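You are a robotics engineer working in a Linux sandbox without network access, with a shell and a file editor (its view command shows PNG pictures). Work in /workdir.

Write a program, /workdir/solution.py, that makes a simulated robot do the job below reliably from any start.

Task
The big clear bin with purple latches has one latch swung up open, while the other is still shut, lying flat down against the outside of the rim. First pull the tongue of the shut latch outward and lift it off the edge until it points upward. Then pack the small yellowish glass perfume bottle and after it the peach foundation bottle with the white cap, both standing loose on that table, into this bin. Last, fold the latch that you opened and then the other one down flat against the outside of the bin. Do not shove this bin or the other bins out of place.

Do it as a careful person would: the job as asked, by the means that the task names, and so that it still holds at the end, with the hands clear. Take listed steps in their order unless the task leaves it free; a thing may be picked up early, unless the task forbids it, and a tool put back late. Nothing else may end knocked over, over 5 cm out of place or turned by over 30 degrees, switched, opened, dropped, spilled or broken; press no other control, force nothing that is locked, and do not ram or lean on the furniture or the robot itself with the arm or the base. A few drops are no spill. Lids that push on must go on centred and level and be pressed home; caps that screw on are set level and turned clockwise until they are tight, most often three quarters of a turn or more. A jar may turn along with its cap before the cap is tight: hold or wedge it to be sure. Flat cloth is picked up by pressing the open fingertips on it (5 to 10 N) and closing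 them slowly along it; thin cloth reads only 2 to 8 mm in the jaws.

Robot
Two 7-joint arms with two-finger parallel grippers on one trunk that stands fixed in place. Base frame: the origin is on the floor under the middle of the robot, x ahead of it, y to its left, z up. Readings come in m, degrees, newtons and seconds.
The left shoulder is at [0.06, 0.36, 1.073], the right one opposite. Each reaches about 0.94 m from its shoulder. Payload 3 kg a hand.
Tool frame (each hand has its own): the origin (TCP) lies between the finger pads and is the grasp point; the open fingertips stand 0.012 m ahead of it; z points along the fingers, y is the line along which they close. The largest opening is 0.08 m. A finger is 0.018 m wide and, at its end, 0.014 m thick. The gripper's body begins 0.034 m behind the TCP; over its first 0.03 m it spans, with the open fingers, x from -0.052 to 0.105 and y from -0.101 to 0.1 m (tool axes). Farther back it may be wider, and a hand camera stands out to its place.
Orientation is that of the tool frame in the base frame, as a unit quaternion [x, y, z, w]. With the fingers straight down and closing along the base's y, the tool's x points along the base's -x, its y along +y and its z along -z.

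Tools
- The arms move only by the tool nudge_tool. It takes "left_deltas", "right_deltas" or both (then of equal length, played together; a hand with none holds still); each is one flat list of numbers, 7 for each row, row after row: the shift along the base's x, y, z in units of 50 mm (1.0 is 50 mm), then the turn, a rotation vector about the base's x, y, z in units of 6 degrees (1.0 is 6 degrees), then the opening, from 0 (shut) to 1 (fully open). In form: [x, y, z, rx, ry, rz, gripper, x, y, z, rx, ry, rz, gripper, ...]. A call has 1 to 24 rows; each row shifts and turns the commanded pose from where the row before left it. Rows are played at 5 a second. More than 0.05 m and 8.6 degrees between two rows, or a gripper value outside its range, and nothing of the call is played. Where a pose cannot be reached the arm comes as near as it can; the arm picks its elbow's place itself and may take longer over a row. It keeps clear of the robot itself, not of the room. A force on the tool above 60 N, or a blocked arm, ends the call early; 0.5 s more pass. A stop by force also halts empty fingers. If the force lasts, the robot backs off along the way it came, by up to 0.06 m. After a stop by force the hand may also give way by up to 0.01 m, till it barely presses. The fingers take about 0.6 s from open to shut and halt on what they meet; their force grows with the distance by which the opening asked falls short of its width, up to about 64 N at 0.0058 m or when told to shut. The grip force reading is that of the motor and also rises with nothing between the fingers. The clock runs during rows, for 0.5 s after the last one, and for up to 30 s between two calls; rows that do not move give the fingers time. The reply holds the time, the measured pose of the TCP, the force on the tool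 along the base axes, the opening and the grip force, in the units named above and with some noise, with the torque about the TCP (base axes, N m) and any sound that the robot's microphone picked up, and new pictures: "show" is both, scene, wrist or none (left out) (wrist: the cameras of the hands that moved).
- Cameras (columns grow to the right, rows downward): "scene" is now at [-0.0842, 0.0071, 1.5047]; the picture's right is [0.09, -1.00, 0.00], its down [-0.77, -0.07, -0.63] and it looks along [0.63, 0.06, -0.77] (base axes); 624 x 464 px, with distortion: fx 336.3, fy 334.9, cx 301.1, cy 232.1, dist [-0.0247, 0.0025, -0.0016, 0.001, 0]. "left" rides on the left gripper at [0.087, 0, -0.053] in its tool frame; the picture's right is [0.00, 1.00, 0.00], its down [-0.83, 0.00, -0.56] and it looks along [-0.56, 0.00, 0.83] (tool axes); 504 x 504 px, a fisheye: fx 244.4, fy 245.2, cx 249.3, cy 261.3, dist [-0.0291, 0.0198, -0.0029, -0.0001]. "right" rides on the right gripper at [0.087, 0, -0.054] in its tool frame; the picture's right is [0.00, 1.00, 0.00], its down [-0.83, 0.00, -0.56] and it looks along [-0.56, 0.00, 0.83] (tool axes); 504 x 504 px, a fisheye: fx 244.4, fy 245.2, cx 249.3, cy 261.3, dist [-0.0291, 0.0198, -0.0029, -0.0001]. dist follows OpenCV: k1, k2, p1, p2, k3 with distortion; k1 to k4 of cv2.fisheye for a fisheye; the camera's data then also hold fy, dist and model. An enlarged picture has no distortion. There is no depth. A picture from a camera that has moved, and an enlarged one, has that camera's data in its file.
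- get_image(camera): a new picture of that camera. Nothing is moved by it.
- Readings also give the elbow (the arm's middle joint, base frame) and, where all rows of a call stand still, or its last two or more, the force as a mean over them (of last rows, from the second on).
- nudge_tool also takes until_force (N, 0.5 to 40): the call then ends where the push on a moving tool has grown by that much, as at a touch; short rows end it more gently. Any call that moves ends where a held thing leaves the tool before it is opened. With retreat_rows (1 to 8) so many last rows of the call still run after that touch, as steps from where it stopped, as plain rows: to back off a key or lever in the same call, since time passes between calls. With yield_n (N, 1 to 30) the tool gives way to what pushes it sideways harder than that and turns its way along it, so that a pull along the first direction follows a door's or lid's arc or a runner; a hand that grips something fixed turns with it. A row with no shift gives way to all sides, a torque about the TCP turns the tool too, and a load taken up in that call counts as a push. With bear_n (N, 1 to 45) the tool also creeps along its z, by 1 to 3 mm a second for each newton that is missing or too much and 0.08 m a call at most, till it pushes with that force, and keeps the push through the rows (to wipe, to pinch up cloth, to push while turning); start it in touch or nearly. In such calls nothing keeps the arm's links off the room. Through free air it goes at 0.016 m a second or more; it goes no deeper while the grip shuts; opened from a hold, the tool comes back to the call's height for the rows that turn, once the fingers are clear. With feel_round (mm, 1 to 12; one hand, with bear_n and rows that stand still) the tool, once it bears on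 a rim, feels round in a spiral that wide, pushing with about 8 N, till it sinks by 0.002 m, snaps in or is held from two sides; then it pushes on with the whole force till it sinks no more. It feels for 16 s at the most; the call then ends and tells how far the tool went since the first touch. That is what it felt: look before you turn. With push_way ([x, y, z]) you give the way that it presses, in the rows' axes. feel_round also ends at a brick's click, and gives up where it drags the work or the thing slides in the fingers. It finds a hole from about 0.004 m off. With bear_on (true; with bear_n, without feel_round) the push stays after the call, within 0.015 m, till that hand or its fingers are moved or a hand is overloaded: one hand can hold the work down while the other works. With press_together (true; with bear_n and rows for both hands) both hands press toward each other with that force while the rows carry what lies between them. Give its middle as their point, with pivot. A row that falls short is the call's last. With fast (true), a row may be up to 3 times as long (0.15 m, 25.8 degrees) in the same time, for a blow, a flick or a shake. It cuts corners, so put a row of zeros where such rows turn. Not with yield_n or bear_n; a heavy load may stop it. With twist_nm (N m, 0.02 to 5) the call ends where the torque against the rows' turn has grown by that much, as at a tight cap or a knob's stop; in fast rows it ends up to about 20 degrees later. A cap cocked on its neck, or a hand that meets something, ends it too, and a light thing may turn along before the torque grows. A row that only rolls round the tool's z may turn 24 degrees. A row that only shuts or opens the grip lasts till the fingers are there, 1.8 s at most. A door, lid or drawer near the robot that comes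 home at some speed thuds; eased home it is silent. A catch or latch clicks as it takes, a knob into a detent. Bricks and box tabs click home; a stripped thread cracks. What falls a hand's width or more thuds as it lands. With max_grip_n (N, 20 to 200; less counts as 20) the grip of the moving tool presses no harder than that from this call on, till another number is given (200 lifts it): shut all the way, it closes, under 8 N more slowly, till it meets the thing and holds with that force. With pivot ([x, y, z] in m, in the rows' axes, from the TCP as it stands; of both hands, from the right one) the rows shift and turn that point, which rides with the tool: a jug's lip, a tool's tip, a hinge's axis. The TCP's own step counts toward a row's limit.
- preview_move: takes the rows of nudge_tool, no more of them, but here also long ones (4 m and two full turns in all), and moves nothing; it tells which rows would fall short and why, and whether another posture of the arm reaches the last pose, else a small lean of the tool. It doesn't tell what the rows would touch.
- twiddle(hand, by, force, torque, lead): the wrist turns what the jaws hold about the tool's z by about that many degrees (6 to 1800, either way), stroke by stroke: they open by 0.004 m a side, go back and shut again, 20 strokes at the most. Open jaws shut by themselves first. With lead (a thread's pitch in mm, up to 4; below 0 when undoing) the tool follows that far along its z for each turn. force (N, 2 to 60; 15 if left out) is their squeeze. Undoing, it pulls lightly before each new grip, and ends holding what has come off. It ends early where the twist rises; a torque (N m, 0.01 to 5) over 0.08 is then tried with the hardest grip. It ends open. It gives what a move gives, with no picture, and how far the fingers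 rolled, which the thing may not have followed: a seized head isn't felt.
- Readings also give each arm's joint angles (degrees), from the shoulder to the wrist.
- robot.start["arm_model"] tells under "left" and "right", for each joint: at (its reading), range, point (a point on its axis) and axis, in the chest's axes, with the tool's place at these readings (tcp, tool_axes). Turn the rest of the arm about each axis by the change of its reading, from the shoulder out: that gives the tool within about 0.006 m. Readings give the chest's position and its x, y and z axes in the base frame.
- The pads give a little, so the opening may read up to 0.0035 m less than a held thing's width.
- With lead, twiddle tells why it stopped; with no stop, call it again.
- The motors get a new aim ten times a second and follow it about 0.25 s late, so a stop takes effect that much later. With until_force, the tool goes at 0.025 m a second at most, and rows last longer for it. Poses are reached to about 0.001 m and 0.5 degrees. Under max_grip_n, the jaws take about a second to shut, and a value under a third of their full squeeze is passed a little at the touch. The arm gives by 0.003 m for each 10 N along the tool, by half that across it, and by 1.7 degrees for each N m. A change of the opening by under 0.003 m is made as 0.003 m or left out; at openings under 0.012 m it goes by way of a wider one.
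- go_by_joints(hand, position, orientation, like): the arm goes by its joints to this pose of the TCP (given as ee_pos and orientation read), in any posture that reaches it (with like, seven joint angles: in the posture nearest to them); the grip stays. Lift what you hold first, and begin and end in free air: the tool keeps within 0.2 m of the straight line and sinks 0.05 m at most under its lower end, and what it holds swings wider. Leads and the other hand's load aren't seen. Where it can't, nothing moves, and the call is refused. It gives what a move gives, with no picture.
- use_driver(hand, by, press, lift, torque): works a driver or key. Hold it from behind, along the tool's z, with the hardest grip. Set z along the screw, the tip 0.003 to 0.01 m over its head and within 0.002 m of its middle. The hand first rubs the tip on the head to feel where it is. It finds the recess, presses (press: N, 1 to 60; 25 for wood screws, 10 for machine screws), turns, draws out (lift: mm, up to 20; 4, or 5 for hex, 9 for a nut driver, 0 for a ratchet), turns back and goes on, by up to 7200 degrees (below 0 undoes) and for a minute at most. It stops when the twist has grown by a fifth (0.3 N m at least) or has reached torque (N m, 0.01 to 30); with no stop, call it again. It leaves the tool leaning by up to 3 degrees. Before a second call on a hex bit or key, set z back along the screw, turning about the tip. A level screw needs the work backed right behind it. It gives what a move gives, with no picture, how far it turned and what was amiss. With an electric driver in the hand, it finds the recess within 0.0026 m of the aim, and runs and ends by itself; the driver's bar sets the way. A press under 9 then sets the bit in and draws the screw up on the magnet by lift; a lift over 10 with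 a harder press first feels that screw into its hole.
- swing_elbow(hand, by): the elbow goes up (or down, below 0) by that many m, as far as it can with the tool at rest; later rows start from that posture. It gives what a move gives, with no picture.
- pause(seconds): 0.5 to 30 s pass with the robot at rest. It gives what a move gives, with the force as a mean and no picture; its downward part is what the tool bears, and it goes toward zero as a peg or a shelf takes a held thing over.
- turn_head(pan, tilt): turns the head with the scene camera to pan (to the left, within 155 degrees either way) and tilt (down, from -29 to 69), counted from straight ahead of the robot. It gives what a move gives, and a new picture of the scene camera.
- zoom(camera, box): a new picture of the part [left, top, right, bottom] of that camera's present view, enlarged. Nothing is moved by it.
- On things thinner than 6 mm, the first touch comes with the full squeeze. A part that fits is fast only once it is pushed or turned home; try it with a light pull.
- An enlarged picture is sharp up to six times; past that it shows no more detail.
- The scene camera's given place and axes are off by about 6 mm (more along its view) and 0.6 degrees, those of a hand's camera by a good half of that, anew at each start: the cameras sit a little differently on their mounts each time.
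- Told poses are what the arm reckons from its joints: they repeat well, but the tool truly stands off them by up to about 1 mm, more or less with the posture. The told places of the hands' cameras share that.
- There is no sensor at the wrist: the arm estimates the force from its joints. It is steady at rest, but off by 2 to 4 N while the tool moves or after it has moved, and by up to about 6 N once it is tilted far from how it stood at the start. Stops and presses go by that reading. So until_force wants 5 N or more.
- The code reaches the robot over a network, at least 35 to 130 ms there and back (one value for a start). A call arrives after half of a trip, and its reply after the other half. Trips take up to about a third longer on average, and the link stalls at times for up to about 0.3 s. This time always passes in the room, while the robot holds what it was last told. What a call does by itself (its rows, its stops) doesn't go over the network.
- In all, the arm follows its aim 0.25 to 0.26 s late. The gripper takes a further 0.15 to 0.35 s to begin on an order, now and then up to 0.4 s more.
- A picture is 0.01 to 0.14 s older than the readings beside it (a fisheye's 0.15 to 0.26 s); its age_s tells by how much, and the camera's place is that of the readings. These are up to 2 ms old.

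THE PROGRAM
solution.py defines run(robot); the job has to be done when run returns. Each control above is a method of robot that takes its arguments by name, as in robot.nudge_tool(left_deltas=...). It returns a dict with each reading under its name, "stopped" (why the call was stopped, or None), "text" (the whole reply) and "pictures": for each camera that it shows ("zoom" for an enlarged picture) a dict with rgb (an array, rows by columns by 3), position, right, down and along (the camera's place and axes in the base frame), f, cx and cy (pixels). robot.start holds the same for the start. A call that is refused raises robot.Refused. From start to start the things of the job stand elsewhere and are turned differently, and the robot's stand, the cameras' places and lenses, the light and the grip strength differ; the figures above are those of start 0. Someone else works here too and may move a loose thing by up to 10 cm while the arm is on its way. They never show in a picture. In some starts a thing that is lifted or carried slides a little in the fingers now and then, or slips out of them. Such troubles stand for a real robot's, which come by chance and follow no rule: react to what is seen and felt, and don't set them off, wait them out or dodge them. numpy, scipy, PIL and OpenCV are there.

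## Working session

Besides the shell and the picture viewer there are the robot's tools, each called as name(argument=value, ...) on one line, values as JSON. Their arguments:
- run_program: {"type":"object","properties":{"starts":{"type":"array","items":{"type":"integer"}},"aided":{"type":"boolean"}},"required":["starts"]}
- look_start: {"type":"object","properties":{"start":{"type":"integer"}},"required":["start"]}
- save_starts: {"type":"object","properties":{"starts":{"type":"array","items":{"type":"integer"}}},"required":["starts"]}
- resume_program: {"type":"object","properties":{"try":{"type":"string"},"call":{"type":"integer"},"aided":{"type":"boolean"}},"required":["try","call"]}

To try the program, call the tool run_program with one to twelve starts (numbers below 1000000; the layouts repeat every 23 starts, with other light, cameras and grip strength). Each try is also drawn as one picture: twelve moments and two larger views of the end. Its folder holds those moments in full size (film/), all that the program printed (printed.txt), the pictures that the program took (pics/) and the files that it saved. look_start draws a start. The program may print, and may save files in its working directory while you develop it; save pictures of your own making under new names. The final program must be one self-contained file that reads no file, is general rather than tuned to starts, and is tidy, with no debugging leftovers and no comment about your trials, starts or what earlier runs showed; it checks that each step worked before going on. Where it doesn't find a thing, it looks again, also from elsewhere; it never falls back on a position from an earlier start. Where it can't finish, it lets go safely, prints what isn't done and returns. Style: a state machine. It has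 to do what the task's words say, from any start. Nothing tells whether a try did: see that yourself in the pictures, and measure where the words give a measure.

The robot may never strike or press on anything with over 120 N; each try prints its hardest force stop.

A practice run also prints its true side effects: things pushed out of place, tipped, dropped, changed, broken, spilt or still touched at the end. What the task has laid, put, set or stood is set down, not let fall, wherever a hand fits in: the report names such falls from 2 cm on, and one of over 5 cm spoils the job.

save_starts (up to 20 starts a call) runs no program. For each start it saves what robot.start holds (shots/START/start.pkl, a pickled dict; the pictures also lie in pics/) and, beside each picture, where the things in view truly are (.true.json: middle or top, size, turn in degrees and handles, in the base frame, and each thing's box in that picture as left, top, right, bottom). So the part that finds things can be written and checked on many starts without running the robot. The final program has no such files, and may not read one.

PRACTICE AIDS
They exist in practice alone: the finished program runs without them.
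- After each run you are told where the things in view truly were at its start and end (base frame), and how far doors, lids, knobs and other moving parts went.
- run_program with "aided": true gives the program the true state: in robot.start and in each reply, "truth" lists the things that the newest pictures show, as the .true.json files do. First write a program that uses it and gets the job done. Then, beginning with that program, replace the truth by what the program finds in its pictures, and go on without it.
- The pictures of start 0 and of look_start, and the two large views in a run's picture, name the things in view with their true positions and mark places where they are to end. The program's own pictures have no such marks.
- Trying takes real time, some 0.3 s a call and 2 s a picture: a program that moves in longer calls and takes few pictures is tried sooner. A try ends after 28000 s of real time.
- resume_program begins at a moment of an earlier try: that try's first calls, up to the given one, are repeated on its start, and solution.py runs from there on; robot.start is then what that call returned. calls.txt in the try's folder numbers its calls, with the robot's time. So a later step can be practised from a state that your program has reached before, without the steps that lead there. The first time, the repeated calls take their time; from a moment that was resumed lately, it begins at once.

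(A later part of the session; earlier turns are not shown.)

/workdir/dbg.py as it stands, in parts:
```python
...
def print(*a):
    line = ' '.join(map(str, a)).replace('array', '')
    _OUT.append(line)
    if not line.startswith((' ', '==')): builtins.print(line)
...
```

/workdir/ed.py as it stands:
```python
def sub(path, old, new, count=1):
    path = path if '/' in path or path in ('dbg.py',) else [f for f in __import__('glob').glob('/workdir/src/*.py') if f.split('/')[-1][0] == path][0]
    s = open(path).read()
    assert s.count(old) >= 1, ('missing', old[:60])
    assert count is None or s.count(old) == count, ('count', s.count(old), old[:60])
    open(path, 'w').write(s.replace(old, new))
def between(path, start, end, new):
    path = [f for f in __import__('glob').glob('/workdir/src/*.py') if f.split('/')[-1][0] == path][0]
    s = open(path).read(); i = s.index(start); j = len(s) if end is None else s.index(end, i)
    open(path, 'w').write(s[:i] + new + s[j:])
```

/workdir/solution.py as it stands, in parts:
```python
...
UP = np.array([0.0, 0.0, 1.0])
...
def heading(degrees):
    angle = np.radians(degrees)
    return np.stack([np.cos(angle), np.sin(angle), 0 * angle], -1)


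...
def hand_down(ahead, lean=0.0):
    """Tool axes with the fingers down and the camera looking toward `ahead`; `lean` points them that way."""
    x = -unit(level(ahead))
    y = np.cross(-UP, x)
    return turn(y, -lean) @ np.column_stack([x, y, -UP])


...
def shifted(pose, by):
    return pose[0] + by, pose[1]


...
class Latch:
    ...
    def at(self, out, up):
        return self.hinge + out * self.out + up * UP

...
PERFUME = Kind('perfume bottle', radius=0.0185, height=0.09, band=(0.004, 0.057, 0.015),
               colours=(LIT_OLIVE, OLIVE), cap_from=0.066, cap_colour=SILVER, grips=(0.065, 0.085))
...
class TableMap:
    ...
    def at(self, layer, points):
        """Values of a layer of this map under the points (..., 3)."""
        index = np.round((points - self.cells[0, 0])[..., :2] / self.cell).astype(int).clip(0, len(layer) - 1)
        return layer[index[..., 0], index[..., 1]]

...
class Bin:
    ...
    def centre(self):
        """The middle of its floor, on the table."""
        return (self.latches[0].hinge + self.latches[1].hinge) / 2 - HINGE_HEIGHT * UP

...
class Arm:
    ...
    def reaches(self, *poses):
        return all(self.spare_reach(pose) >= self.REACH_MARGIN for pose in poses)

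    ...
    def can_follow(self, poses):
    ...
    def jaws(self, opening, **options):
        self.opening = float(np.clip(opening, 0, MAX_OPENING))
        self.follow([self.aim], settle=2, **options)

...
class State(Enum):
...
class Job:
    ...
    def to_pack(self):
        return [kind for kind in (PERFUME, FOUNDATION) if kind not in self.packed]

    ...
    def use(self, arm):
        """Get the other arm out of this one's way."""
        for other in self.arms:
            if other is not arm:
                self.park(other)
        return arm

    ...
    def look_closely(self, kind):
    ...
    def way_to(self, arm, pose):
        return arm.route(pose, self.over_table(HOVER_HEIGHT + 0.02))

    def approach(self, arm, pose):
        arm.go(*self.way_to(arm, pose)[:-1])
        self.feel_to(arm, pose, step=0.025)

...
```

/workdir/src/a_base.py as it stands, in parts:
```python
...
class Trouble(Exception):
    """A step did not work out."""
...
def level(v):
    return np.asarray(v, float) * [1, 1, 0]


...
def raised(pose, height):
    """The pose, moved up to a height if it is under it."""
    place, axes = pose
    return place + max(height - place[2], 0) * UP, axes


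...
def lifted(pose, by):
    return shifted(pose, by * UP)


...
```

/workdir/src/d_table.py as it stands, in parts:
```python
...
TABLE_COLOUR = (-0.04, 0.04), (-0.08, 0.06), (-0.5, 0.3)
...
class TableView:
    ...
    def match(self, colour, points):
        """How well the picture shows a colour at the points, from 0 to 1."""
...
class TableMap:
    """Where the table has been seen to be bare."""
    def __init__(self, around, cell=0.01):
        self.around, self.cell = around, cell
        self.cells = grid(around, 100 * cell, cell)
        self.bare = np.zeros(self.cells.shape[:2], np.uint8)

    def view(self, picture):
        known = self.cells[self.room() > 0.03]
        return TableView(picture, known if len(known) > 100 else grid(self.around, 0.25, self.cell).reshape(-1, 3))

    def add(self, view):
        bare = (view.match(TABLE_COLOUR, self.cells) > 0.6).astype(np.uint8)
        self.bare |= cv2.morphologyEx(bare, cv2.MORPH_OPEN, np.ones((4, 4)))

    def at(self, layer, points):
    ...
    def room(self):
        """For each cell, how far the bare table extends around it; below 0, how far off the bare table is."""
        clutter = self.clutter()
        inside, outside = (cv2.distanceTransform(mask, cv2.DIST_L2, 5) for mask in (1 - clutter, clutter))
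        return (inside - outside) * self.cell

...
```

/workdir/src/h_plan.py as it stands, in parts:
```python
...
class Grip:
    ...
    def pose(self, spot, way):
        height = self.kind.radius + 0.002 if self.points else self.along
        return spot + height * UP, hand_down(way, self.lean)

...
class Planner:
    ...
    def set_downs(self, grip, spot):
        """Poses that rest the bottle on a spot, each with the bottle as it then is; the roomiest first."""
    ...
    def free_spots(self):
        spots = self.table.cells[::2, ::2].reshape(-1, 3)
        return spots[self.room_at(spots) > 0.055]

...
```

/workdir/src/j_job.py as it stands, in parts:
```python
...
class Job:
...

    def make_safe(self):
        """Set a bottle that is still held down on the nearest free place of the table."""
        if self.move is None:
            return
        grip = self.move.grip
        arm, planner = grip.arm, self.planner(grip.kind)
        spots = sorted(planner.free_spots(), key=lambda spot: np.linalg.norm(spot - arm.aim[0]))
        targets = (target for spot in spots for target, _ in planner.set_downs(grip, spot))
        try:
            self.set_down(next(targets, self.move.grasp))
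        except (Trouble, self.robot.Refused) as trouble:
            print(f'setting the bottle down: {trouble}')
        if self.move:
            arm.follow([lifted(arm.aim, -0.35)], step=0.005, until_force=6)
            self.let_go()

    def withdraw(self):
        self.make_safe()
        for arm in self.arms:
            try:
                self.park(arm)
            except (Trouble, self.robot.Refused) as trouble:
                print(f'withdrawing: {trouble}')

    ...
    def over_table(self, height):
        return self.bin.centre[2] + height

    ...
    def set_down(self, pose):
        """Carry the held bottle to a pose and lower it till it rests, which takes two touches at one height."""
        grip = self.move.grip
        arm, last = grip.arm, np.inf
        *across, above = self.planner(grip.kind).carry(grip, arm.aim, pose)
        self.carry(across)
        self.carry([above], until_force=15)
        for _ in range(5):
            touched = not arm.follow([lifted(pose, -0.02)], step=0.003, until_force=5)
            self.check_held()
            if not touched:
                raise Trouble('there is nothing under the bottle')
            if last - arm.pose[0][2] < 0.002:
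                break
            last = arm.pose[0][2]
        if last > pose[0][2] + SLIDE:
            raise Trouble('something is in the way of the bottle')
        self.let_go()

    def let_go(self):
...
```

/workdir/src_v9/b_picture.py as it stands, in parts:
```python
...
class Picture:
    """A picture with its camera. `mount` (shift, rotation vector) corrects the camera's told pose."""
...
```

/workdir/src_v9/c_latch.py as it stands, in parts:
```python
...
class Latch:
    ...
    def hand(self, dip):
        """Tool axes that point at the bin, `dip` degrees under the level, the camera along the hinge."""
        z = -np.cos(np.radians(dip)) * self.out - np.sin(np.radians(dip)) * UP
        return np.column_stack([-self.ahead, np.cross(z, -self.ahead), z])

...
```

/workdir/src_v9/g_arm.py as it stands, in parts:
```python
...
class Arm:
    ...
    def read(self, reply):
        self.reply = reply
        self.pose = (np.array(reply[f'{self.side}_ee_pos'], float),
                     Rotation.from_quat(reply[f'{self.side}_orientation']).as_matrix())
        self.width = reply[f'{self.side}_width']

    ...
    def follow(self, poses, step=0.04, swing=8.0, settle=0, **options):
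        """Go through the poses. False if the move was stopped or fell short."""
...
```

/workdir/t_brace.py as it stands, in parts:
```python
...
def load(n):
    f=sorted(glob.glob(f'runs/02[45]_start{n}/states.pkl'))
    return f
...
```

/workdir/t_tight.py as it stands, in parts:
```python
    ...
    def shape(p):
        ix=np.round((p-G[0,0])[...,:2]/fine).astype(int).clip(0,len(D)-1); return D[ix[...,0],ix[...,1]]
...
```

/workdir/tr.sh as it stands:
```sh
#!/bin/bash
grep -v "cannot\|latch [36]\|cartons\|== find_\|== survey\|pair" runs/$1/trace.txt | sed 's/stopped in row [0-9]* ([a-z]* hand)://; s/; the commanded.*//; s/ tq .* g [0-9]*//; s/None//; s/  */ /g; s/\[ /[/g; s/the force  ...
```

```bash
cd /workdir && ./tr.sh 073_start2309 | head -70; echo; ./tr.sh 073_start2318 | head -50
```

```text
 find perf 3 (1, ([0.735, -0.347, 0.795])) 0.81 [([2., -3., -0.])]
 find foun 3 (1, ([0.67 , -0.124, 0.809])) 0.92 [([1., -3., -0.])]
 find perf 3 (1, ([0.733, -0.346, 0.795])) 0.87 [([0., -2., -0.])]
 right False [0.694 -0.342 0.886] to [0.694 -0.342 0.845] lean 50 w 60.0 [0.9 -0.4 -2. ] 
PICK: the right hand did not get through: out of reach
 elbow [0.1081, -0.188, 1.3471] [-0.1332, -0.4559, 1.3181] [12.9, -52.2, -37.6, 128.7, -29.0, 96.2, -15.9] 
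 find perf 3 (1, ([0.735, -0.347, 0.795])) 0.80 [([2., -3., -0.])]
 find foun 3 (1, ([0.67 , -0.125, 0.809])) 0.91 [([1., -4., -0.])]
== pick t=155
 find perf 3 (1, ([0.733, -0.346, 0.795])) 0.85 [([-0., -2., -0.])]
 right True [0.733 -0.346 0.865] to [0.733 -0.346 0.865] lean 17 w 60.0 [0.5 0.6 -0.9] 
 find perf 1 (1, ([0.733, -0.345, 0.795])) 0.90 [([0., -1., -0.])]
 right True [0.733 -0.345 0.815] to [0.733 -0.346 0.815] lean 17 w 60.0 [-1.5 0.1 1.4] 
 right True [0.733 -0.346 0.815] to [0.733 -0.346 0.815] lean 17 w 39.5 [-1.4 0.4 1.6] 
== set_aside t=190
 right True [0.226 -0.179 0.793] to [0.225 -0.179 0.795] lean 12 w 39.4 [0. 1.4 -1.2] 
SET_ASIDE: there is nothing under the bottle
 right True [0.226 -0.179 0.795] to [0.225 -0.179 0.795] lean 12 w 39.4 [-0.2 1.9 -1.7] 
setting the bottle down: there is nothing under the bottle
 right False [0.226 -0.179 0.565] to [0.225 -0.179 0.445] lean 12 w 39.2 [0.1 1.7 -0.6] 
 right False [0.263 -0.403 1.138] to [0.3 -0.62 1.223] lean 9 w 60.2 [-0.9 1.7 -1.1] 
 elbow [0.0649, -0.6859, 1.0931] [-0.1329, -0.4521, 1.3198] [11.9, -51.8, -37.2, 128.9, -28.6, 95.8, -16.4] 
 find perf 3 (1, ([0.77 , 0.678, 0.793])) 0.31 [([422., 750., 766.])]
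 find foun 3 (1, ([0.67 , -0.124, 0.809])) 0.90 [([1., -3., -0.])]
 find perf 3 (1, ([-0.149, 0.287, 0.797])) 0.21 [([-497., 359., 770.])]
 find perf 3 (1, ([0.052, -0.473, 0.793])) 0.13 [([-296., -401., 766.])]
 find perf 3 (1, ([0.311, -0.452, 0.795])) 0.05 [([-37., -380., 768.])]
 find perf 3 (0, ([0.918, 0.71 , 0.768])) 0.23 [([570., 782., 741.])]
 find perf 3 (0, ([0.783, 0.699, 0.768])) 0.18 [([435., 771., 741.])]
 find perf 3 (0, ([0.727, 0.372, 0.823])) 0.10 [([379., 444., 796.])]
 find perf 3 (0, ([0.754, 0.358, 0.773])) 0.10 [([406., 430., 746.])]
 find perf 3 (0, ([0.743, 0.355, 0.803])) 0.12 [([395., 427., 776.])]
 find perf 3 (0, ([0.713, 0.367, 0.843])) 0.08 [([365., 439., 816.])]
 find perf 3 (1, ([0.666, 0.355, 0.85 ])) 0.00 [([318., 427., 823.])]
 find perf 3 (1, ([0.676, 0.355, 0.8 ])) 0.00 [([328., 427., 773.])]
 find perf 3 (1, ([0.671, 0.355, 0.83 ])) 0.00 [([323., 427., 803.])]
 find perf 3 (1, ([0.665, 0.355, 0.87 ])) 0.00 [([317., 427., 843.])]
SURVEY_TABLE: the perfume bottle is nowhere in view
 find perf 3 (1, ([0.759, 0.675, 0.793])) 0.25 [([411., 747., 766.])]
 find foun 3 (1, ([0.67 , -0.124, 0.809])) 0.90 [([1., -3., -0.])]
 find perf 3 (1, ([-0.147, 0.279, 0.797])) 0.23 [([-495., 351., 770.])]
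 find perf 3 (1, ([0.054, -0.473, 0.793])) 0.13 [([-294., -401., 766.])]
 find perf 3 (1, ([0.314, -0.452, 0.795])) 0.05 [([-34., -380., 768.])]
 find perf 3 (0, ([0.911, 0.708, 0.768])) 0.22 [([563., 780., 741.])]
 find perf 3 (0, ([0.786, 0.706, 0.768])) 0.17 [([438., 778., 741.])]
 find perf 3 (0, ([0.728, 0.366, 0.823])) 0.11 [([380., 438., 796.])]
 find perf 3 (0, ([0.755, 0.354, 0.773])) 0.10 [([407., 426., 746.])]
 find perf 3 (0, ([0.743, 0.357, 0.803])) 0.14 [([395., 429., 776.])]
 find perf 3 (0, ([0.715, 0.361, 0.843])) 0.09 [([367., 433., 816.])]
 find perf 3 (1, ([0.665, 0.379, 0.85 ])) 0.00 [([317., 451., 823.])]
 find perf 3 (1, ([0.673, 0.381, 0.8 ])) 0.01 [([325., 453., 773.])]
 find perf 3 (1, ([0.669, 0.38 , 0.83 ])) 0.00 [([321., 452., 803.])]
 find perf 3 (1, ([0.666, 0.371, 0.87 ])) 0.00 [([318., 443., 843.])]
SURVEY_TABLE: the perfume bottle is nowhere in view
 find perf 3 (1, ([0.765, 0.68 , 0.793])) 0.26 [([417., 752., 766.])]
 find foun 3 (1, ([0.67 , -0.124, 0.809])) 0.90 [([1., -3., -0.])]
 find perf 3 (1, ([-0.152, 0.29 , 0.797])) 0.23 [([-500., 362., 770.])]
 find perf 3 (1, ([0.052, -0.473, 0.793])) 0.17 [([-296., -401., 766.])]
 find perf 3 (1, ([0.309, -0.452, 0.795])) 0.05 [([-39., -380., 768.])]
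 find perf 3 (0, ([0.914, 0.709, 0.768])) 0.25 [([566., 781., 741.])]
 find perf 3 (0, ([0.787, 0.705, 0.768])) 0.19 [([439., 777., 741.])]
 find perf 3 (0, ([0.729, 0.353, 0.823])) 0.09 [([381., 425., 796.])]
 find perf 3 (0, ([0.758, 0.362, 0.773])) 0.09 [([410., 434., 746.])]
 find perf 3 (0, ([0.741, 0.366, 0.803])) 0.11 [([393., 438., 776.])]
 find perf 3 (0, ([0.713, 0.368, 0.843])) 0.08 [([365., 440., 816.])]
 find perf 3 (1, ([0.664, 0.382, 0.85 ])) 0.00 [([316., 454., 823.])]
 find perf 3 (1, ([0.656, 0.354, 0.8 ])) 0.00 [([308., 426., 773.])]
 find perf 3 (1, ([0.653, 0.357, 0.83 ])) 0.00 [([305., 429., 803.])]
 find perf 3 (1, ([0.665, 0.364, 0.87 ])) 0.00 [([317., 436., 843.])]
SURVEY_TABLE: the perfume bottle is nowhere in view

 find perf 3 (1, ([0.837, -0.298, 0.79 ])) 0.86 [([1., 2., -1.])]
 find foun 3 (1, ([0.671, -0.248, 0.804])) 0.77 [([-0., 0., -1.])]
 find perf 3 (1, ([0.837, -0.299, 0.79 ])) 0.78 [([1., 1., -1.])]
 right True [0.821 -0.263 0.842] to [0.82 -0.263 0.84 ] lean 50 w 60.0 [-1.1 2.2 4. ] 
 right True [0.838 -0.283 0.832] to [0.835 -0.295 0.81 ] lean 49 w 30.9 [-5.7 8.1 35.3] 
 right False [0.84 -0.286 0.831] to [0.85 -0.329 0.811] lean 48 w 30.9 [-0.9 0.8 4.3] touch
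STOOD [0.02 -0.044 0. ]
== pick t=140
 find perf 3 (1, ([0.848, -0.298, 0.79 ])) 0.79 [([1., 1., -1.])]
 right True [0.848 -0.297 0.88 ] to [0.848 -0.298 0.88 ] lean 24 w 43.5 [-0.5 0.5 0.9] 
 find perf 1 (1, ([0.847, -0.299, 0.79 ])) 0.95 [([0., 0., -1.])]
 right True [0.848 -0.297 0.83 ] to [0.848 -0.298 0.83 ] lean 24 w 43.5 [0.1 0.6 1.7] 
 right True [0.848 -0.297 0.83 ] to [0.848 -0.298 0.83 ] lean 24 w 32.8 [0.1 0.5 1.6] 
== set_aside t=173
 right False [0.711 -0.046 0.832] to [0.71 -0.047 0.81 ] lean 24 w 32.3 [-1.2 -0.2 -0.1] touch
 right False [0.71 -0.046 0.832] to [0.71 -0.047 0.81 ] lean 24 w 32.3 [0.8 1. 2.6] touch
== pick t=195
 find perf 3 (1, ([0.709, -0.044, 0.79 ])) 0.92 [([-0., 0., -1.])]
 left True [0.71 -0.043 0.86 ] to [0.709 -0.044 0.86 ] lean 0 w 60.0 [0.7 -0.3 -0.8] 
 find perf 1 (1, ([0.71 , -0.044, 0.79 ])) 0.90 [([1., 0., -1.])]
 left True [0.71 -0.044 0.811] to [0.709 -0.044 0.81 ] lean 0 w 60.0 [-0.3 0.2 -1. ] 
 left True [0.71 -0.044 0.811] to [0.709 -0.044 0.81 ] lean 0 w 34.8 [-0.3 0.3 -1.1] 
== stow t=230
 left False [0.744 0.347 0.862] to [0.743 0.347 0.851] lean 0 w 34.7 [0.3 0.4 -0.6] touch
 left False [0.744 0.346 0.862] to [0.743 0.347 0.851] lean 0 w 34.7 [0.1 -0.9 0.1] touch
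== check_packed t=254
 find perf 3 (1, ([0.737, 0.346, 0.851])) 0.54 [([-5., 1., 8.])]
 find perf 3 (0, ([0.775, 0.365, 0.769])) 0.29 [([33., 20., -74.])]
 find perf 3 (1, ([0.753, 0.345, 0.825])) 0.46 [([11., -0., -18.])]
 find perf 3 (1, ([0.729, 0.348, 0.865])) 0.35 [([-13., 3., 22.])]
Done.
```

View /workdir/runs/073_start2309/film.png

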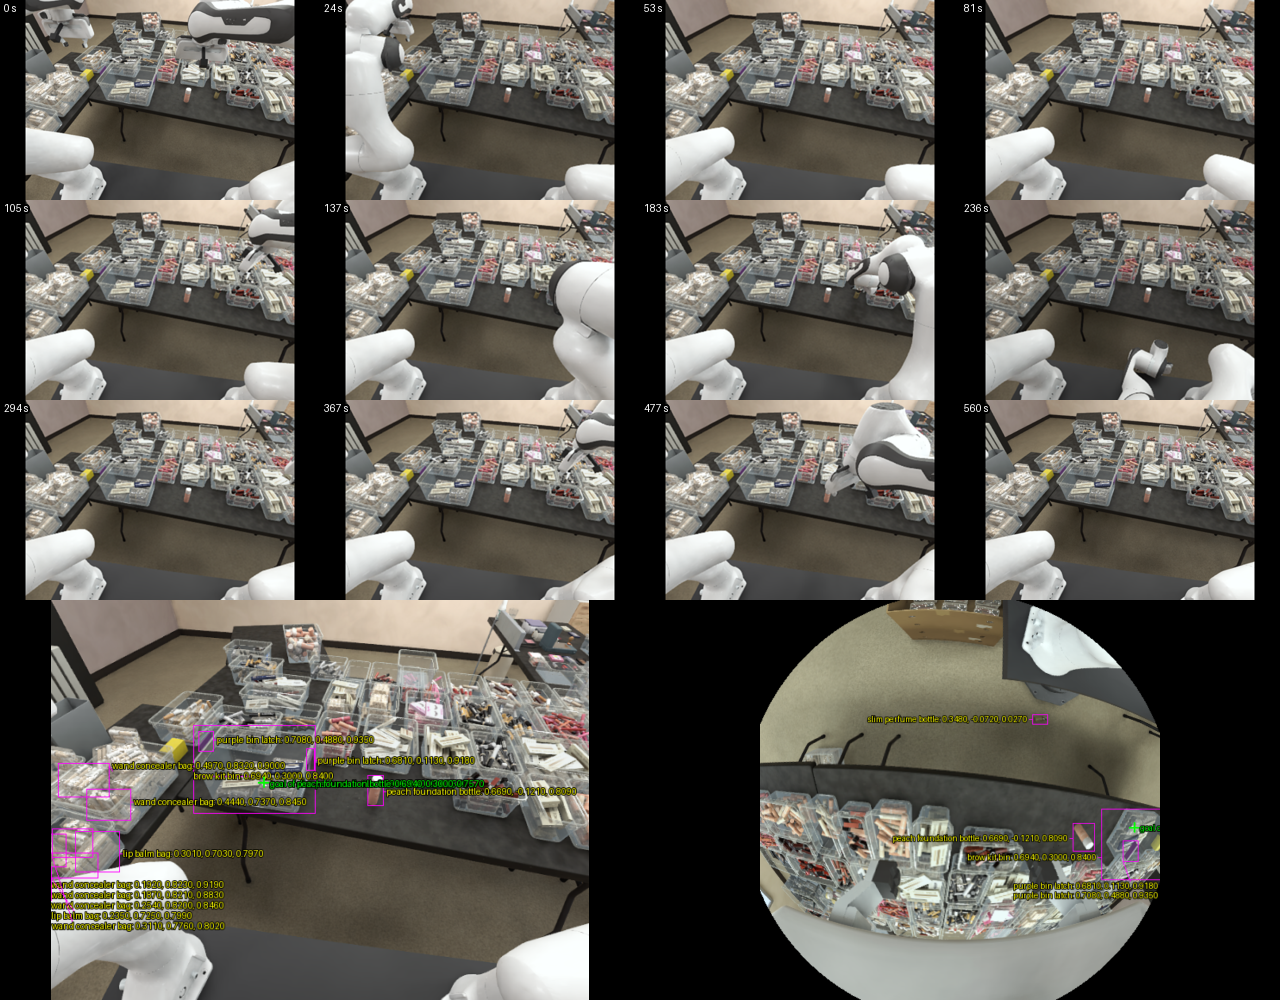

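```bash
cd /workdir && export OMP_NUM_THREADS=1 && cat > t_map.py <<'EOF'
import sys, pickle, glob
exec(''.join(open(f).read() for f in sorted(glob.glob('src/*.py'))))
ims = []
for d in sys.argv[1:]:
    st, S = pickle.load(open(f'runs/{d}/states.pkl', 'rb'))
    for s in S[:1]:
        T = TableMap(s[2]); T.bare = s[3]
        im = np.dstack([T.bare * 120, (T.room() > 0) * 120 + (T.room() > 0.055) * 120, (np.abs(T.cells[..., 0] % 0.2) < 0.01) * 120 + (np.abs(T.cells[..., 0]) < 0.01) * 120]).astype(np.uint8)
        ims.append(cv2.resize(im[::-1, ::-1], None, fx=2, fy=2, interpolation=0))
cv2.imwrite('v/map.png', np.hstack(ims))
EOF
python3 t_map.py 073_start2309 073_start2318 073_start2320; ls runs/073_start2309/pics | wc -l; grep -n get_image runs/073_start2309/calls.txt | sed -n 18,34p | cut -c1-100
```

```text
218
76:76 76.2 s get_image
81:81 86.5 s get_image
85:85 89.3 s get_image
90:90 98.9 s get_image
94:94 101.8 s get_image
98:98 104.6 s get_image
102:102 110.5 s get_image
106:106 113.7 s get_image
110:110 116.7 s get_image
114:114 121.8 s get_image
123:123 149.7 s get_image
127:127 152.6 s get_image
131:131 155.4 s get_image
135:135 161.4 s get_image
139:139 164.4 s get_image
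143:143 167.5 s get_image
164:164 183.3 s get_image
```

View /workdir/v/map.png

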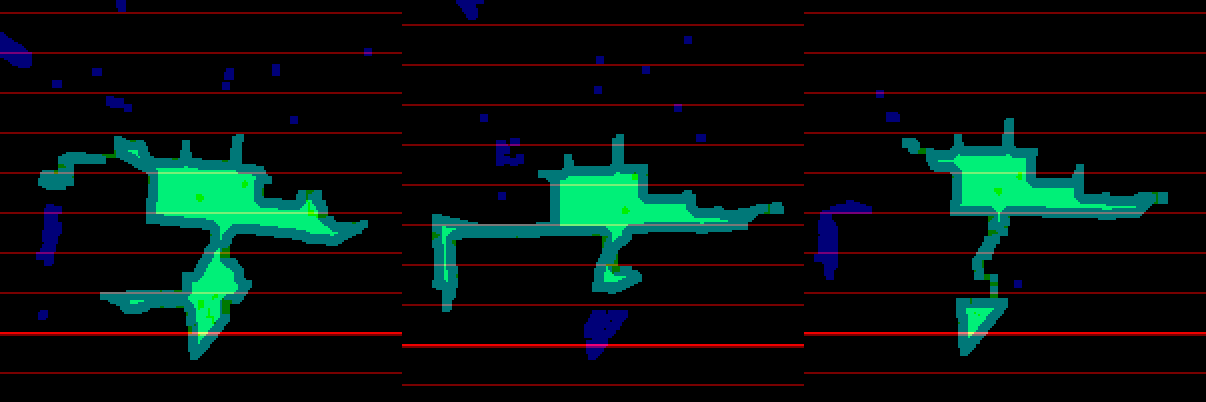

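```bash
cd /workdir && export OMP_NUM_THREADS=1 && ls runs/073_start2309/pics | sed -n 1,200p | grep png | sed -n 24,34p; cat src/b_picture.py; python3 - <<'EOF'
import cv2, glob, numpy as np
f = sorted(glob.glob('/workdir/runs/073_start2309/pics/*.png'))
print(f[:4])
ims = [cv2.imread(x) for x in f if 'scene' not in x][25:29]
cv2.imwrite('/workdir/v/o.png', np.hstack([cv2.resize(i, (380, 380)) for i in ims]))
EOF
```

```text
106_right.png
110_right.png
115_right.png
120_right.png
124_right.png
129_right.png
133_right.png
145_right.png
149_right.png
154_right.png
159_right.png


# ---------------------------------------------------------------- pictures

class Picture:
    """A picture with its camera. `mount` (shift, rotation vector) corrects the camera's told pose."""

    def __init__(self, data, mount=np.zeros(6)):
        self.rgb = data['rgb'].astype(np.float32)
        self.focal = np.array([data['f'], data.get('fy', data['f'])])
        self.centre = np.array([data['cx'], data['cy']])
        self.dist = np.asarray(data.get('dist', np.zeros(5)), float)
        self.fisheye = data.get('model') == 'fisheye'
        self.told_eye = np.asarray(data['position'], float)
        self.told_axes = unit([data['right'], data['down'], data['along']]).T
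        self.eye, self.axes = self.pose(mount)

    def pose(self, mount):
        return (self.told_eye + self.told_axes @ mount[:3],
                self.told_axes @ Rotation.from_rotvec(mount[3:]).as_matrix())

    def project(self, points):
        """Pixels of points (..., 3); far outside the picture for those the lens cannot see."""
        x, y, z = np.moveaxis((np.asarray(points) - self.eye) @ self.axes, -1, 0)
        r = np.hypot(x, y) + 1e-12
        angle, k = np.arctan2(r, z), self.dist
        if self.fisheye:
            bent = angle * np.polyval([k[3], k[2], k[1], k[0], 1], angle ** 2)
        else:
            slope = np.tan(np.minimum(angle, 1.2))
            bent = slope * np.polyval([k[4], k[1], k[0], 1], slope ** 2)
        pixels = np.stack([x, y], -1) * (bent / r)[..., None] * self.focal + self.centre
        return np.where((angle < 1.1)[..., None], pixels, -1000.0)

    def local_rays(self, pixels):
        """Directions of pixels (n, 2) in the camera's own axes."""
        matrix = np.array([[self.focal[0], 0, self.centre[0]], [0, self.focal[1], self.centre[1]], [0, 0, 1]])
        pixels = np.asarray(pixels, float).reshape(-1, 1, 2)
        if self.fisheye:
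            flat = cv2.fisheye.undistortPoints(pixels, matrix, self.dist[:4])
        else:
            flat = cv2.undistortPoints(pixels, matrix, self.dist)
        return unit(np.column_stack([flat.reshape(-1, 2), np.ones(len(flat))]))

    def rays(self, pixels):
        return self.local_rays(pixels) @ self.axes.T

    def sample(self, layer, points, outside=0.0):
        """Values of a layer of this picture where the points (..., 3) appear."""
        x, y = np.moveaxis(self.project(points), -1, 0)
        seen = (x >= 0) & (y >= 0) & (x < layer.shape[1] - 1) & (y < layer.shape[0] - 1)
        x, y = np.where(seen, x, 0), np.where(seen, y, 0)
        i, j = y.astype(int), x.astype(int)
        fy, fx = y - i, x - j
        value = ((layer[i, j] * (1 - fx) + layer[i, j + 1] * fx) * (1 - fy)
                 + (layer[i + 1, j] * (1 - fx) + layer[i + 1, j + 1] * fx) * fy)
        return np.where(seen, value, outside)

    def unobstructed(self):
        """A layer that is 1 where neither the lens's rim nor the gripper is in the picture."""
        offsets = (np.dstack(np.indices(self.rgb.shape[:2])[::-1]) - self.centre) / self.focal
        if not self.fisheye:
            return np.ones(offsets.shape[:2])
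        between_fingers = np.abs(offsets[..., 0]) < 0.24
        return 1.0 * (np.linalg.norm(offsets, axis=2) < 0.95) * (offsets[..., 1] < 0.27 + 0.3 * between_fingers)

    def cast(self):
        """The typical red, green and blue of the picture, as shares of its green."""
        pixels = self.rgb[::4, ::4].reshape(-1, 3) + 6
        pixels = pixels[pixels.max(1) >= min(36, pixels.max())]
        return np.median(pixels / pixels[:, 1:2], axis=0)

    def tints(self, restore_highlights=False):
        """Layers of log(red / green), log(blue / green) and log(green)."""
        levels = cv2.GaussianBlur(self.rgb, (0, 0), 0.7) + 6
        if restore_highlights:
            levels = (-np.log1p(-(levels / 280) ** 2.2)) ** (1 / 2.2)
        red, green, blue = cv2.split(np.log(levels))
        return np.dstack([red - green, blue - green, green])


def blobs(mask, least_area):
    """The connected parts of a mask, each as a mask of its own."""
    count, labels, stats, _ = cv2.connectedComponentsWithStats(mask.astype(np.uint8))
    return [labels == i for i in range(1, count) if stats[i, cv2.CC_STAT_AREA] >= least_area]


def centroid(mask):
    return np.array([columns.mean(), rows.mean()])
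['/workdir/runs/073_start2309/pics/000_left.png', '/workdir/runs/073_start2309/pics/000_right.png', '/workdir/runs/073_start2309/pics/000_scene.png', '/workdir/runs/073_start2309/pics/006_right.png']
```

View /workdir/v/o.png

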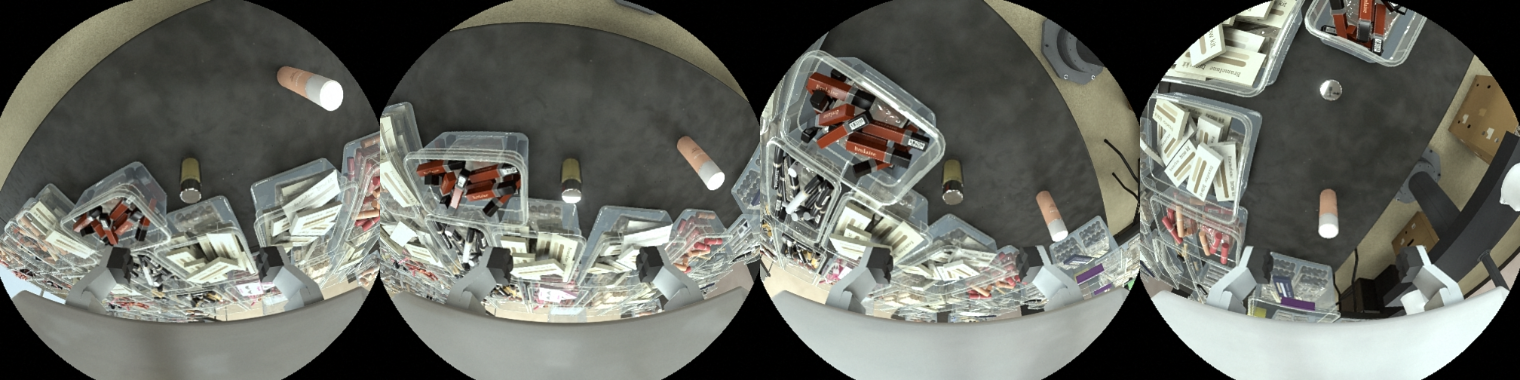

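```bash
cd /workdir && export OMP_NUM_THREADS=1 && cat ed.py; sed -n 1,50p src/a_base.py
```

```text
def sub(path, old, new, count=1):
    path = path if '/' in path or path in ('dbg.py',) else [f for f in __import__('glob').glob('/workdir/src/*.py') if f.split('/')[-1][0] == path][0]
    s = open(path).read()
    assert s.count(old) >= 1, ('missing', old[:60])
    assert count is None or s.count(old) == count, ('count', s.count(old), old[:60])
    open(path, 'w').write(s.replace(old, new))
def between(path, start, end, new):
    path = [f for f in __import__('glob').glob('/workdir/src/*.py') if f.split('/')[-1][0] == path][0]
    s = open(path).read(); i = s.index(start); j = len(s) if end is None else s.index(end, i)
    open(path, 'w').write(s[:i] + new + s[j:])
"""Open the bin's shut latch, pack two bottles into the bin, fold both latches down."""
from collections import Counter
from dataclasses import dataclass, replace
from enum import Enum, auto
from functools import partial
from itertools import islice, product

import cv2
import numpy as np
from scipy.optimize import least_squares
from scipy.spatial.distance import cdist
from scipy.spatial.transform import Rotation

UP = np.array([0.0, 0.0, 1.0])
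MM = 0.001

# The bin and its latches.
HINGE_SPAN = 0.376       # from one hinge to the other
HINGE_HEIGHT = 0.177     # over the table
RIM_HEIGHT = 0.180
RIM_WIDTH = 0.014        # from the hinge to the rim's inner edge
RIM_OVERHANG = 0.035     # over the foot of the wall, at most
BIN_HALF = np.array([0.1285, 0.185])
LATCH_HALF_WIDTH = 0.045
TONGUE_LENGTH = 0.0223
TONGUE_RADIUS = 0.00185
BARREL_RADIUS = 0.00285
CARTON_HALF = np.array([0.0675, 0.026])
CLUTTER_HEIGHT = 0.13    # of the other bins with what is in them
CLUTTER_RIM = 0.11       # the height of their rims
CLUTTER_FLARE = 0.04     # how far their rims may stand out over what looks like bare table

# The hand.
MAX_OPENING = 0.08
BOTTLE_OPENING = 0.06    # around a bottle
SNUG_OPENING = 0.044     # around the top of its cap, where room is short
FINGERTIP = 0.012        # ahead of the TCP
FINGER_BACKS = np.array(list(product((-0.012, 0.012), (-0.045, 0.045), [-0.02])))   # their corners, when snug


class Trouble(Exception):
    """A step did not work out."""


# ---------------------------------------------------------------- geometry

def unit(v):
    v = np.asarray(v, float)
    return v / np.linalg.norm(v, axis=-1, keepdims=True)
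```

```bash
cd /workdir && export OMP_NUM_THREADS=1 && python3 - <<'EOF'
from ed import *
sub('a', '''# The hand.
''', '''# The robot.
STAND_RADIUS = 0.35      # its column and foot lie within this
''')
sub('d', '''        self.bare = np.zeros(self.cells.shape[:2], np.uint8)
''', '''        self.bare = np.zeros(self.cells.shape[:2], np.uint8)
        self.void = np.zeros(self.cells.shape[:2], bool)
''')
sub('d', '''        bare = (view.match(TABLE_COLOUR, self.cells) > 0.6).astype(np.uint8)
        self.bare |= cv2.morphologyEx(bare, cv2.MORPH_OPEN, np.ones((4, 4)))
''', '''        bare = (view.match(TABLE_COLOUR, self.cells) > 0.6) & ~self.before_stand(view.picture.eye) & ~self.void
        self.bare |= cv2.morphologyEx(bare.astype(np.uint8), cv2.MORPH_OPEN, np.ones((4, 4)))

    def before_stand(self, eye):
        """Cells that an eye sees against the robot's own stand, which is as dark as the table."""
        to_floor = level(self.cells - eye) * self.around[2] / (eye[2] - self.around[2])
        share = np.clip(-(self.cells * to_floor).sum(2) / ((to_floor ** 2).sum(2) + 1e-9), 0, 1)
        return np.linalg.norm(level(self.cells) + share[..., None] * to_floor, axis=2) < STAND_RADIUS

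    def rule_out(self, point):
        """Note that a hand has felt no table under a point."""
        self.void |= np.linalg.norm(level(self.cells - point), axis=2) < 0.1
        self.bare[self.void] = 0
''')
between('j', "    def make_safe(self):", "    def withdraw(self):", '''    def make_safe(self):
        """Set a bottle that is still held down on the nearest free place of the table, or else where it was."""
        if self.move is None:
            return
        grip = self.move.grip
        arm, planner = grip.arm, self.planner(grip.kind)
        spots = sorted(planner.free_spots(), key=lambda spot: np.linalg.norm(spot - arm.aim[0]))
        targets = (target for spot in spots for target, _ in planner.set_downs(grip, spot))
        for target in (*islice(targets, 1), self.move.grasp):
            try:
                self.set_down(target)
            except (Trouble, self.robot.Refused) as trouble:
                print(f'setting the bottle down: {trouble}')
            if self.move is None:
                return
        arm.follow([raised(arm.aim, self.over_table(0))], step=0.005, until_force=6)
        self.let_go()

''')
sub('j', '''            if not touched:
                raise Trouble('there is nothing''', '''            if not touched:
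                self.table.rule_out(pose[0])
                raise Trouble('there is nothing''')
EOF
grep -n "def raised" -A4 src/a_base.py; grep -n "def lifted" -A3 src/a_base.py
cat > t_map2.py <<'EOF'
import sys, pickle, glob, json
exec(''.join(open(f).read() for f in sorted(glob.glob('src/*.py'))))
ims = []
for d in sys.argv[1:]:
    st, S = pickle.load(open(f'runs/{d}/states.pkl', 'rb')); s = S[0]
    T = TableMap(s[2]); n = 0
    for f in sorted(glob.glob(f'runs/{d}/pics/*.png'))[23:33]:
        data = json.load(open(f.replace('.png', '.json'))); data['rgb'] = cv2.imread(f)[..., ::-1]
        if n == 0: print(list(data))
        n += 1
        T.add(T.view(Picture(data)))
    im = np.dstack([T.bare * 120, (T.room() > 0) * 120 + (T.room() > 0.055) * 120, (np.abs(T.cells[..., 0] % 0.2) < 0.01) * 120 + (np.abs(T.cells[..., 0]) < 0.01) * 120]).astype(np.uint8)
    ims.append(cv2.resize(im[::-1, ::-1], None, fx=2, fy=2, interpolation=0))
cv2.imwrite('v/map.png', np.hstack(ims))
EOF
python3 t_map2.py 073_start2309 073_start2318 073_start2320
```

```text
88:def raised(pose, height):
89-    """The pose, moved up to a height if it is under it."""
90-    place, axes = pose
91-    return place + max(height - place[2], 0) * UP, axes
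92-
98:def lifted(pose, by):
99-    return shifted(pose, by * UP)
100-
101-
['position', 'right', 'down', 'along', 'f', 'cx', 'cy', 'fy', 'dist', 'model', 'age_s', 'rgb']
['position', 'right', 'down', 'along', 'f', 'cx', 'cy', 'fy', 'dist', 'model', 'age_s', 'rgb']
['position', 'right', 'down', 'along', 'f', 'cx', 'cy', 'fy', 'dist', 'model', 'age_s', 'rgb']
```

```bash
cd /workdir && export OMP_NUM_THREADS=1 && python3 - <<'EOF'
from ed import *
sub('j', "arm.follow([raised(arm.aim, self.over_table(0))], step=0.005, until_force=6)", "arm.follow([lifted(arm.aim, self.over_table(0) - arm.aim[0][2])], step=0.005, until_force=6)")
EOF
```

```text
(no output)
```

View /workdir/v/map.png

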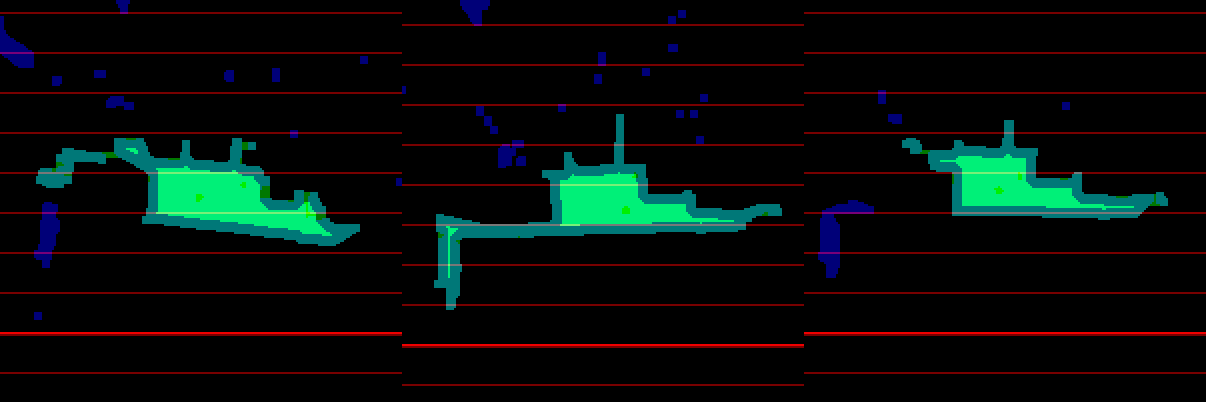

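```bash
cd /workdir && cat > under.py <<'EOF'

# ---- development: slide the perfume under the rim of the bin behind it first; the first set-down aims at the air
def _harness():
    def next_step(self):
        self.opened = True
        return State.FIND_CARTONS if len(self.to_pack()) == 2 else State.DONE
    Job.next_step = next_step
    pick = Job.pick; done = []
    def pick_(self):
        if not done:
            done.append(1); ld = Job.look_down_on; Job.look_down_on = lambda *a: None
            b = self.look_closely(PERFUME); Job.look_down_on = ld; R = self.table.room()
            for h, arm in product((0, 20, -20, -45, -70, -90), self.arms):
                w = heading(h); far = next((f for f in np.arange(0, 0.25, 0.01) if self.table.at(R, b.base + f * w) <= 0), 0.25); d = (far + 0.02) * w
                a = (b.base + 0.062 * UP - 0.004 * w, hand_down(w, 50)); e = shifted(a, -0.035 * w + 0.03 * UP)
                if arm.reaches(a, shifted(a, d)) and self.planner(PERFUME).room(arm, e) and self.use(arm).can_follow([*self.way_to(arm, e), a, shifted(a, d)]):
                    break
            else:
                print('HARNESS none'); return pick(self)
            arm.opening = 0.06; self.approach(arm, e); arm.follow([a], step=0.005, until_force=8); arm.jaws(0, max_grip_n=25)
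            arm.follow([shifted(a, 0.002 * UP), shifted(a, d + 0.002 * UP)], step=0.003, until_force=6); arm.follow([lifted(arm.aim, -0.001)]); arm.jaws(0.045); arm.jaws(0.06)
            arm.follow([shifted(arm.aim, -0.05 * w + 0.04 * UP)], step=0.01); print('STOOD', d)
        return pick(self)
    Job.pick = pick_
    sa = Job.set_aside; air = []
    def sa_(self):
        if not air and self.bin.centre[1] > 0.25:
            air.append(1); p, ax = self.move.target; self.move.target = (np.array([0.45, p[1], p[2]]), ax)
        return sa(self)
    Job.set_aside = sa_
_harness()
EOF
cat src/*.py dbg.py under.py > solution.py
```

```text
(no output)
```

run_program(starts=[2314,2318,2320], aided=true)

```text
start 2314: the program ran to its end; ended at 361 s after 251 calls; force stops 0; side effects: l6 stick was pushed out of place; l6 stick was pushed out of place; l6 stick was pushed out of place; picture: runs/074_start2314/film.png
truly, at the start (base frame, m): purple bin latch middle [0.706, 0.068, 0.906], turned to 0.0 degrees (shut 0.0, open 180.0); slim perfume bottle middle [0.672, -0.474, 0.782], turned 1.0 degrees; brow kit bin middle [0.704, 0.256, 0.827], turned 1.0 degrees; peach foundation bottle middle [0.71, -0.231, 0.796], turned 167.0 degrees; purple bin latch middle [0.702, 0.444, 0.923], turned to 180.0 degrees (shut 0.0, open 180.0)
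truly, at the end (base frame, m): purple bin latch middle [0.706, 0.068, 0.906], turned to 0.0 degrees (shut 0.0, open 180.0); slim perfume bottle middle [0.729, 0.311, 0.834], turned 77.0 degrees; brow kit bin middle [0.704, 0.256, 0.827], turned 1.0 degrees; peach foundation bottle middle [0.71, -0.231, 0.796], turned 167.0 degrees; purple bin latch middle [0.702, 0.444, 0.923], turned to 180.0 degrees (shut 0.0, open 180.0); wand concealer bag middle [0.397, 0.823, 0.888], turned -1.0 degrees; wand concealer bag middle [0.356, 0.722, 0.832], turned 164.0 degrees; wand concealer bag middle [0.517, 0.742, 0.894], turned -24.0 degrees; wand concealer bag middle [0.48, 0.722, 0.839], turned 0.0 degrees; wand concealer bag middle [0.369, 0.847, 0.854], turned 175.0 degrees; lip balm bag middle [0.219, 0.671, 0.784], turned -179.0 degrees
truly, parts that move: purple bin latch turns from 0 (shut) to 180 (open) degrees: 0 at the start, 0 to 0 on the way, 0 at the end; purple bin latch turns from 0 (shut) to 180 (open) degrees: 180 at the start, 180 to 180 on the way, 180 at the end
STOOD [0.1 0.  0. ]
SET_ASIDE: there is nothing under the bottle
Done.

start 2318: the program ran to its end; ended at 299 s after 217 calls; force stops 0; side effects: none; picture: runs/074_start2318/film.png
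truly, at the start (base frame, m): purple bin latch middle [0.722, 0.104, 0.914], turned to 0.0 degrees (shut 0.0, open 180.0); slim perfume bottle middle [0.836, -0.3, 0.791], turned -16.0 degrees; brow kit bin middle [0.718, 0.292, 0.836], turned 1.0 degrees; peach foundation bottle middle [0.671, -0.248, 0.805], turned 68.0 degrees; purple bin latch middle [0.713, 0.48, 0.931], turned to 180.0 degrees (shut 0.0, open 180.0); cream brow kit middle [0.676, 0.356, 0.792], turned 109.0 degrees; mascara bag middle [0.667, 0.207, 0.804], turned 88.0 degrees; mascara bag middle [0.661, 0.374, 0.768], turned 92.0 degrees; navy brow kit middle [0.752, 0.198, 0.828], turned 109.0 degrees; cream brow kit middle [0.747, 0.347, 0.792], turned 113.0 degrees; mascara bag middle [0.666, 0.209, 0.768], turned 91.0 degrees; mascara bag middle [0.773, 0.209, 0.804], turned 92.0 degrees; mascara bag middle [0.77, 0.377, 0.768], turned 92.0 degrees
truly, at the end (base frame, m): purple bin latch middle [0.722, 0.104, 0.914], turned to 0.0 degrees (shut 0.0, open 180.0); slim perfume bottle middle [0.744, 0.345, 0.843], turned 132.0 degrees; brow kit bin middle [0.718, 0.292, 0.836], turned 1.0 degrees; peach foundation bottle middle [0.671, -0.248, 0.805], turned 68.0 degrees; purple bin latch middle [0.713, 0.48, 0.931], turned to 180.0 degrees (shut 0.0, open 180.0); wand concealer bag middle [0.363, 0.754, 0.84], turned 165.0 degrees; wand concealer bag middle [0.402, 0.855, 0.896], turned 0.0 degrees; wand concealer bag middle [0.524, 0.776, 0.903], turned -23.0 degrees; wand concealer bag middle [0.487, 0.755, 0.847], turned 1.0 degrees; lip balm bag middle [0.226, 0.701, 0.793], turned -178.0 degrees
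truly, parts that move: purple bin latch turns from 0 (shut) to 180 (open) degrees: 0 at the start, 0 to 0 on the way, 0 at the end; purple bin latch turns from 0 (shut) to 180 (open) degrees: 180 at the start, 180 to 180 on the way, 180 at the end
PICK: the right hand did not get through: stopped in row 8 (right hand): the force on the tool changed by as much as was asked; the commanded pose now lies on the row's line, as far along as the tool got
SET_ASIDE: there is nothing under the bottle
Done.

start 2320: the program ran to its end; ended at 256 s after 185 calls; force stops 0; side effects: none; picture: runs/074_start2320/film.png
truly, at the start (base frame, m): purple bin latch middle [0.685, -0.041, 0.913], turned to 0.0 degrees (shut 0.0, open 180.0); slim perfume bottle middle [0.779, -0.357, 0.79], turned -145.0 degrees; brow kit bin middle [0.7, 0.147, 0.835], turned -4.0 degrees; peach foundation bottle middle [0.708, -0.253, 0.804], turned 55.0 degrees; purple bin latch middle [0.715, 0.334, 0.93], turned to 180.0 degrees (shut 0.0, open 180.0); cream brow kit middle [0.665, 0.214, 0.791], turned 103.0 degrees; mascara bag middle [0.652, 0.233, 0.767], turned 86.0 degrees; cream brow kit middle [0.735, 0.198, 0.791], turned 107.0 degrees; mascara bag middle [0.641, 0.067, 0.803], turned 82.0 degrees; navy brow kit middle [0.724, 0.05, 0.827], turned 104.0 degrees
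truly, at the end (base frame, m): purple bin latch middle [0.685, -0.041, 0.913], turned to 0.0 degrees (shut 0.0, open 180.0); slim perfume bottle middle [0.731, 0.2, 0.842], turned -98.0 degrees; brow kit bin middle [0.7, 0.147, 0.835], turned -4.0 degrees; peach foundation bottle middle [0.708, -0.253, 0.804], turned 55.0 degrees; purple bin latch middle [0.715, 0.334, 0.93], turned to 180.0 degrees (shut 0.0, open 180.0); wand concealer bag middle [0.47, 0.791, 0.895], turned -2.0 degrees; wand concealer bag middle [0.427, 0.691, 0.84], turned 163.0 degrees; lip balm bag middle [0.289, 0.643, 0.792], turned 180.0 degrees; wand concealer bag middle [0.443, 0.815, 0.861], turned 174.0 degrees; wand concealer bag middle [0.291, 0.717, 0.797], turned -89.0 degrees; wand concealer bag middle [0.33, 0.726, 0.8], turned -51.0 degrees; lip balm bag middle [0.221, 0.658, 0.794], turned -51.0 degrees; wand concealer bag middle [0.589, 0.707, 0.902], turned -25.0 degrees
truly, parts that move: purple bin latch turns from 0 (shut) to 180 (open) degrees: 0 at the start, 0 to 0 on the way, 0 at the end; purple bin latch turns from 0 (shut) to 180 (open) degrees: 180 at the start, 180 to 180 on the way, 180 at the end
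HARNESS none
Done.
```

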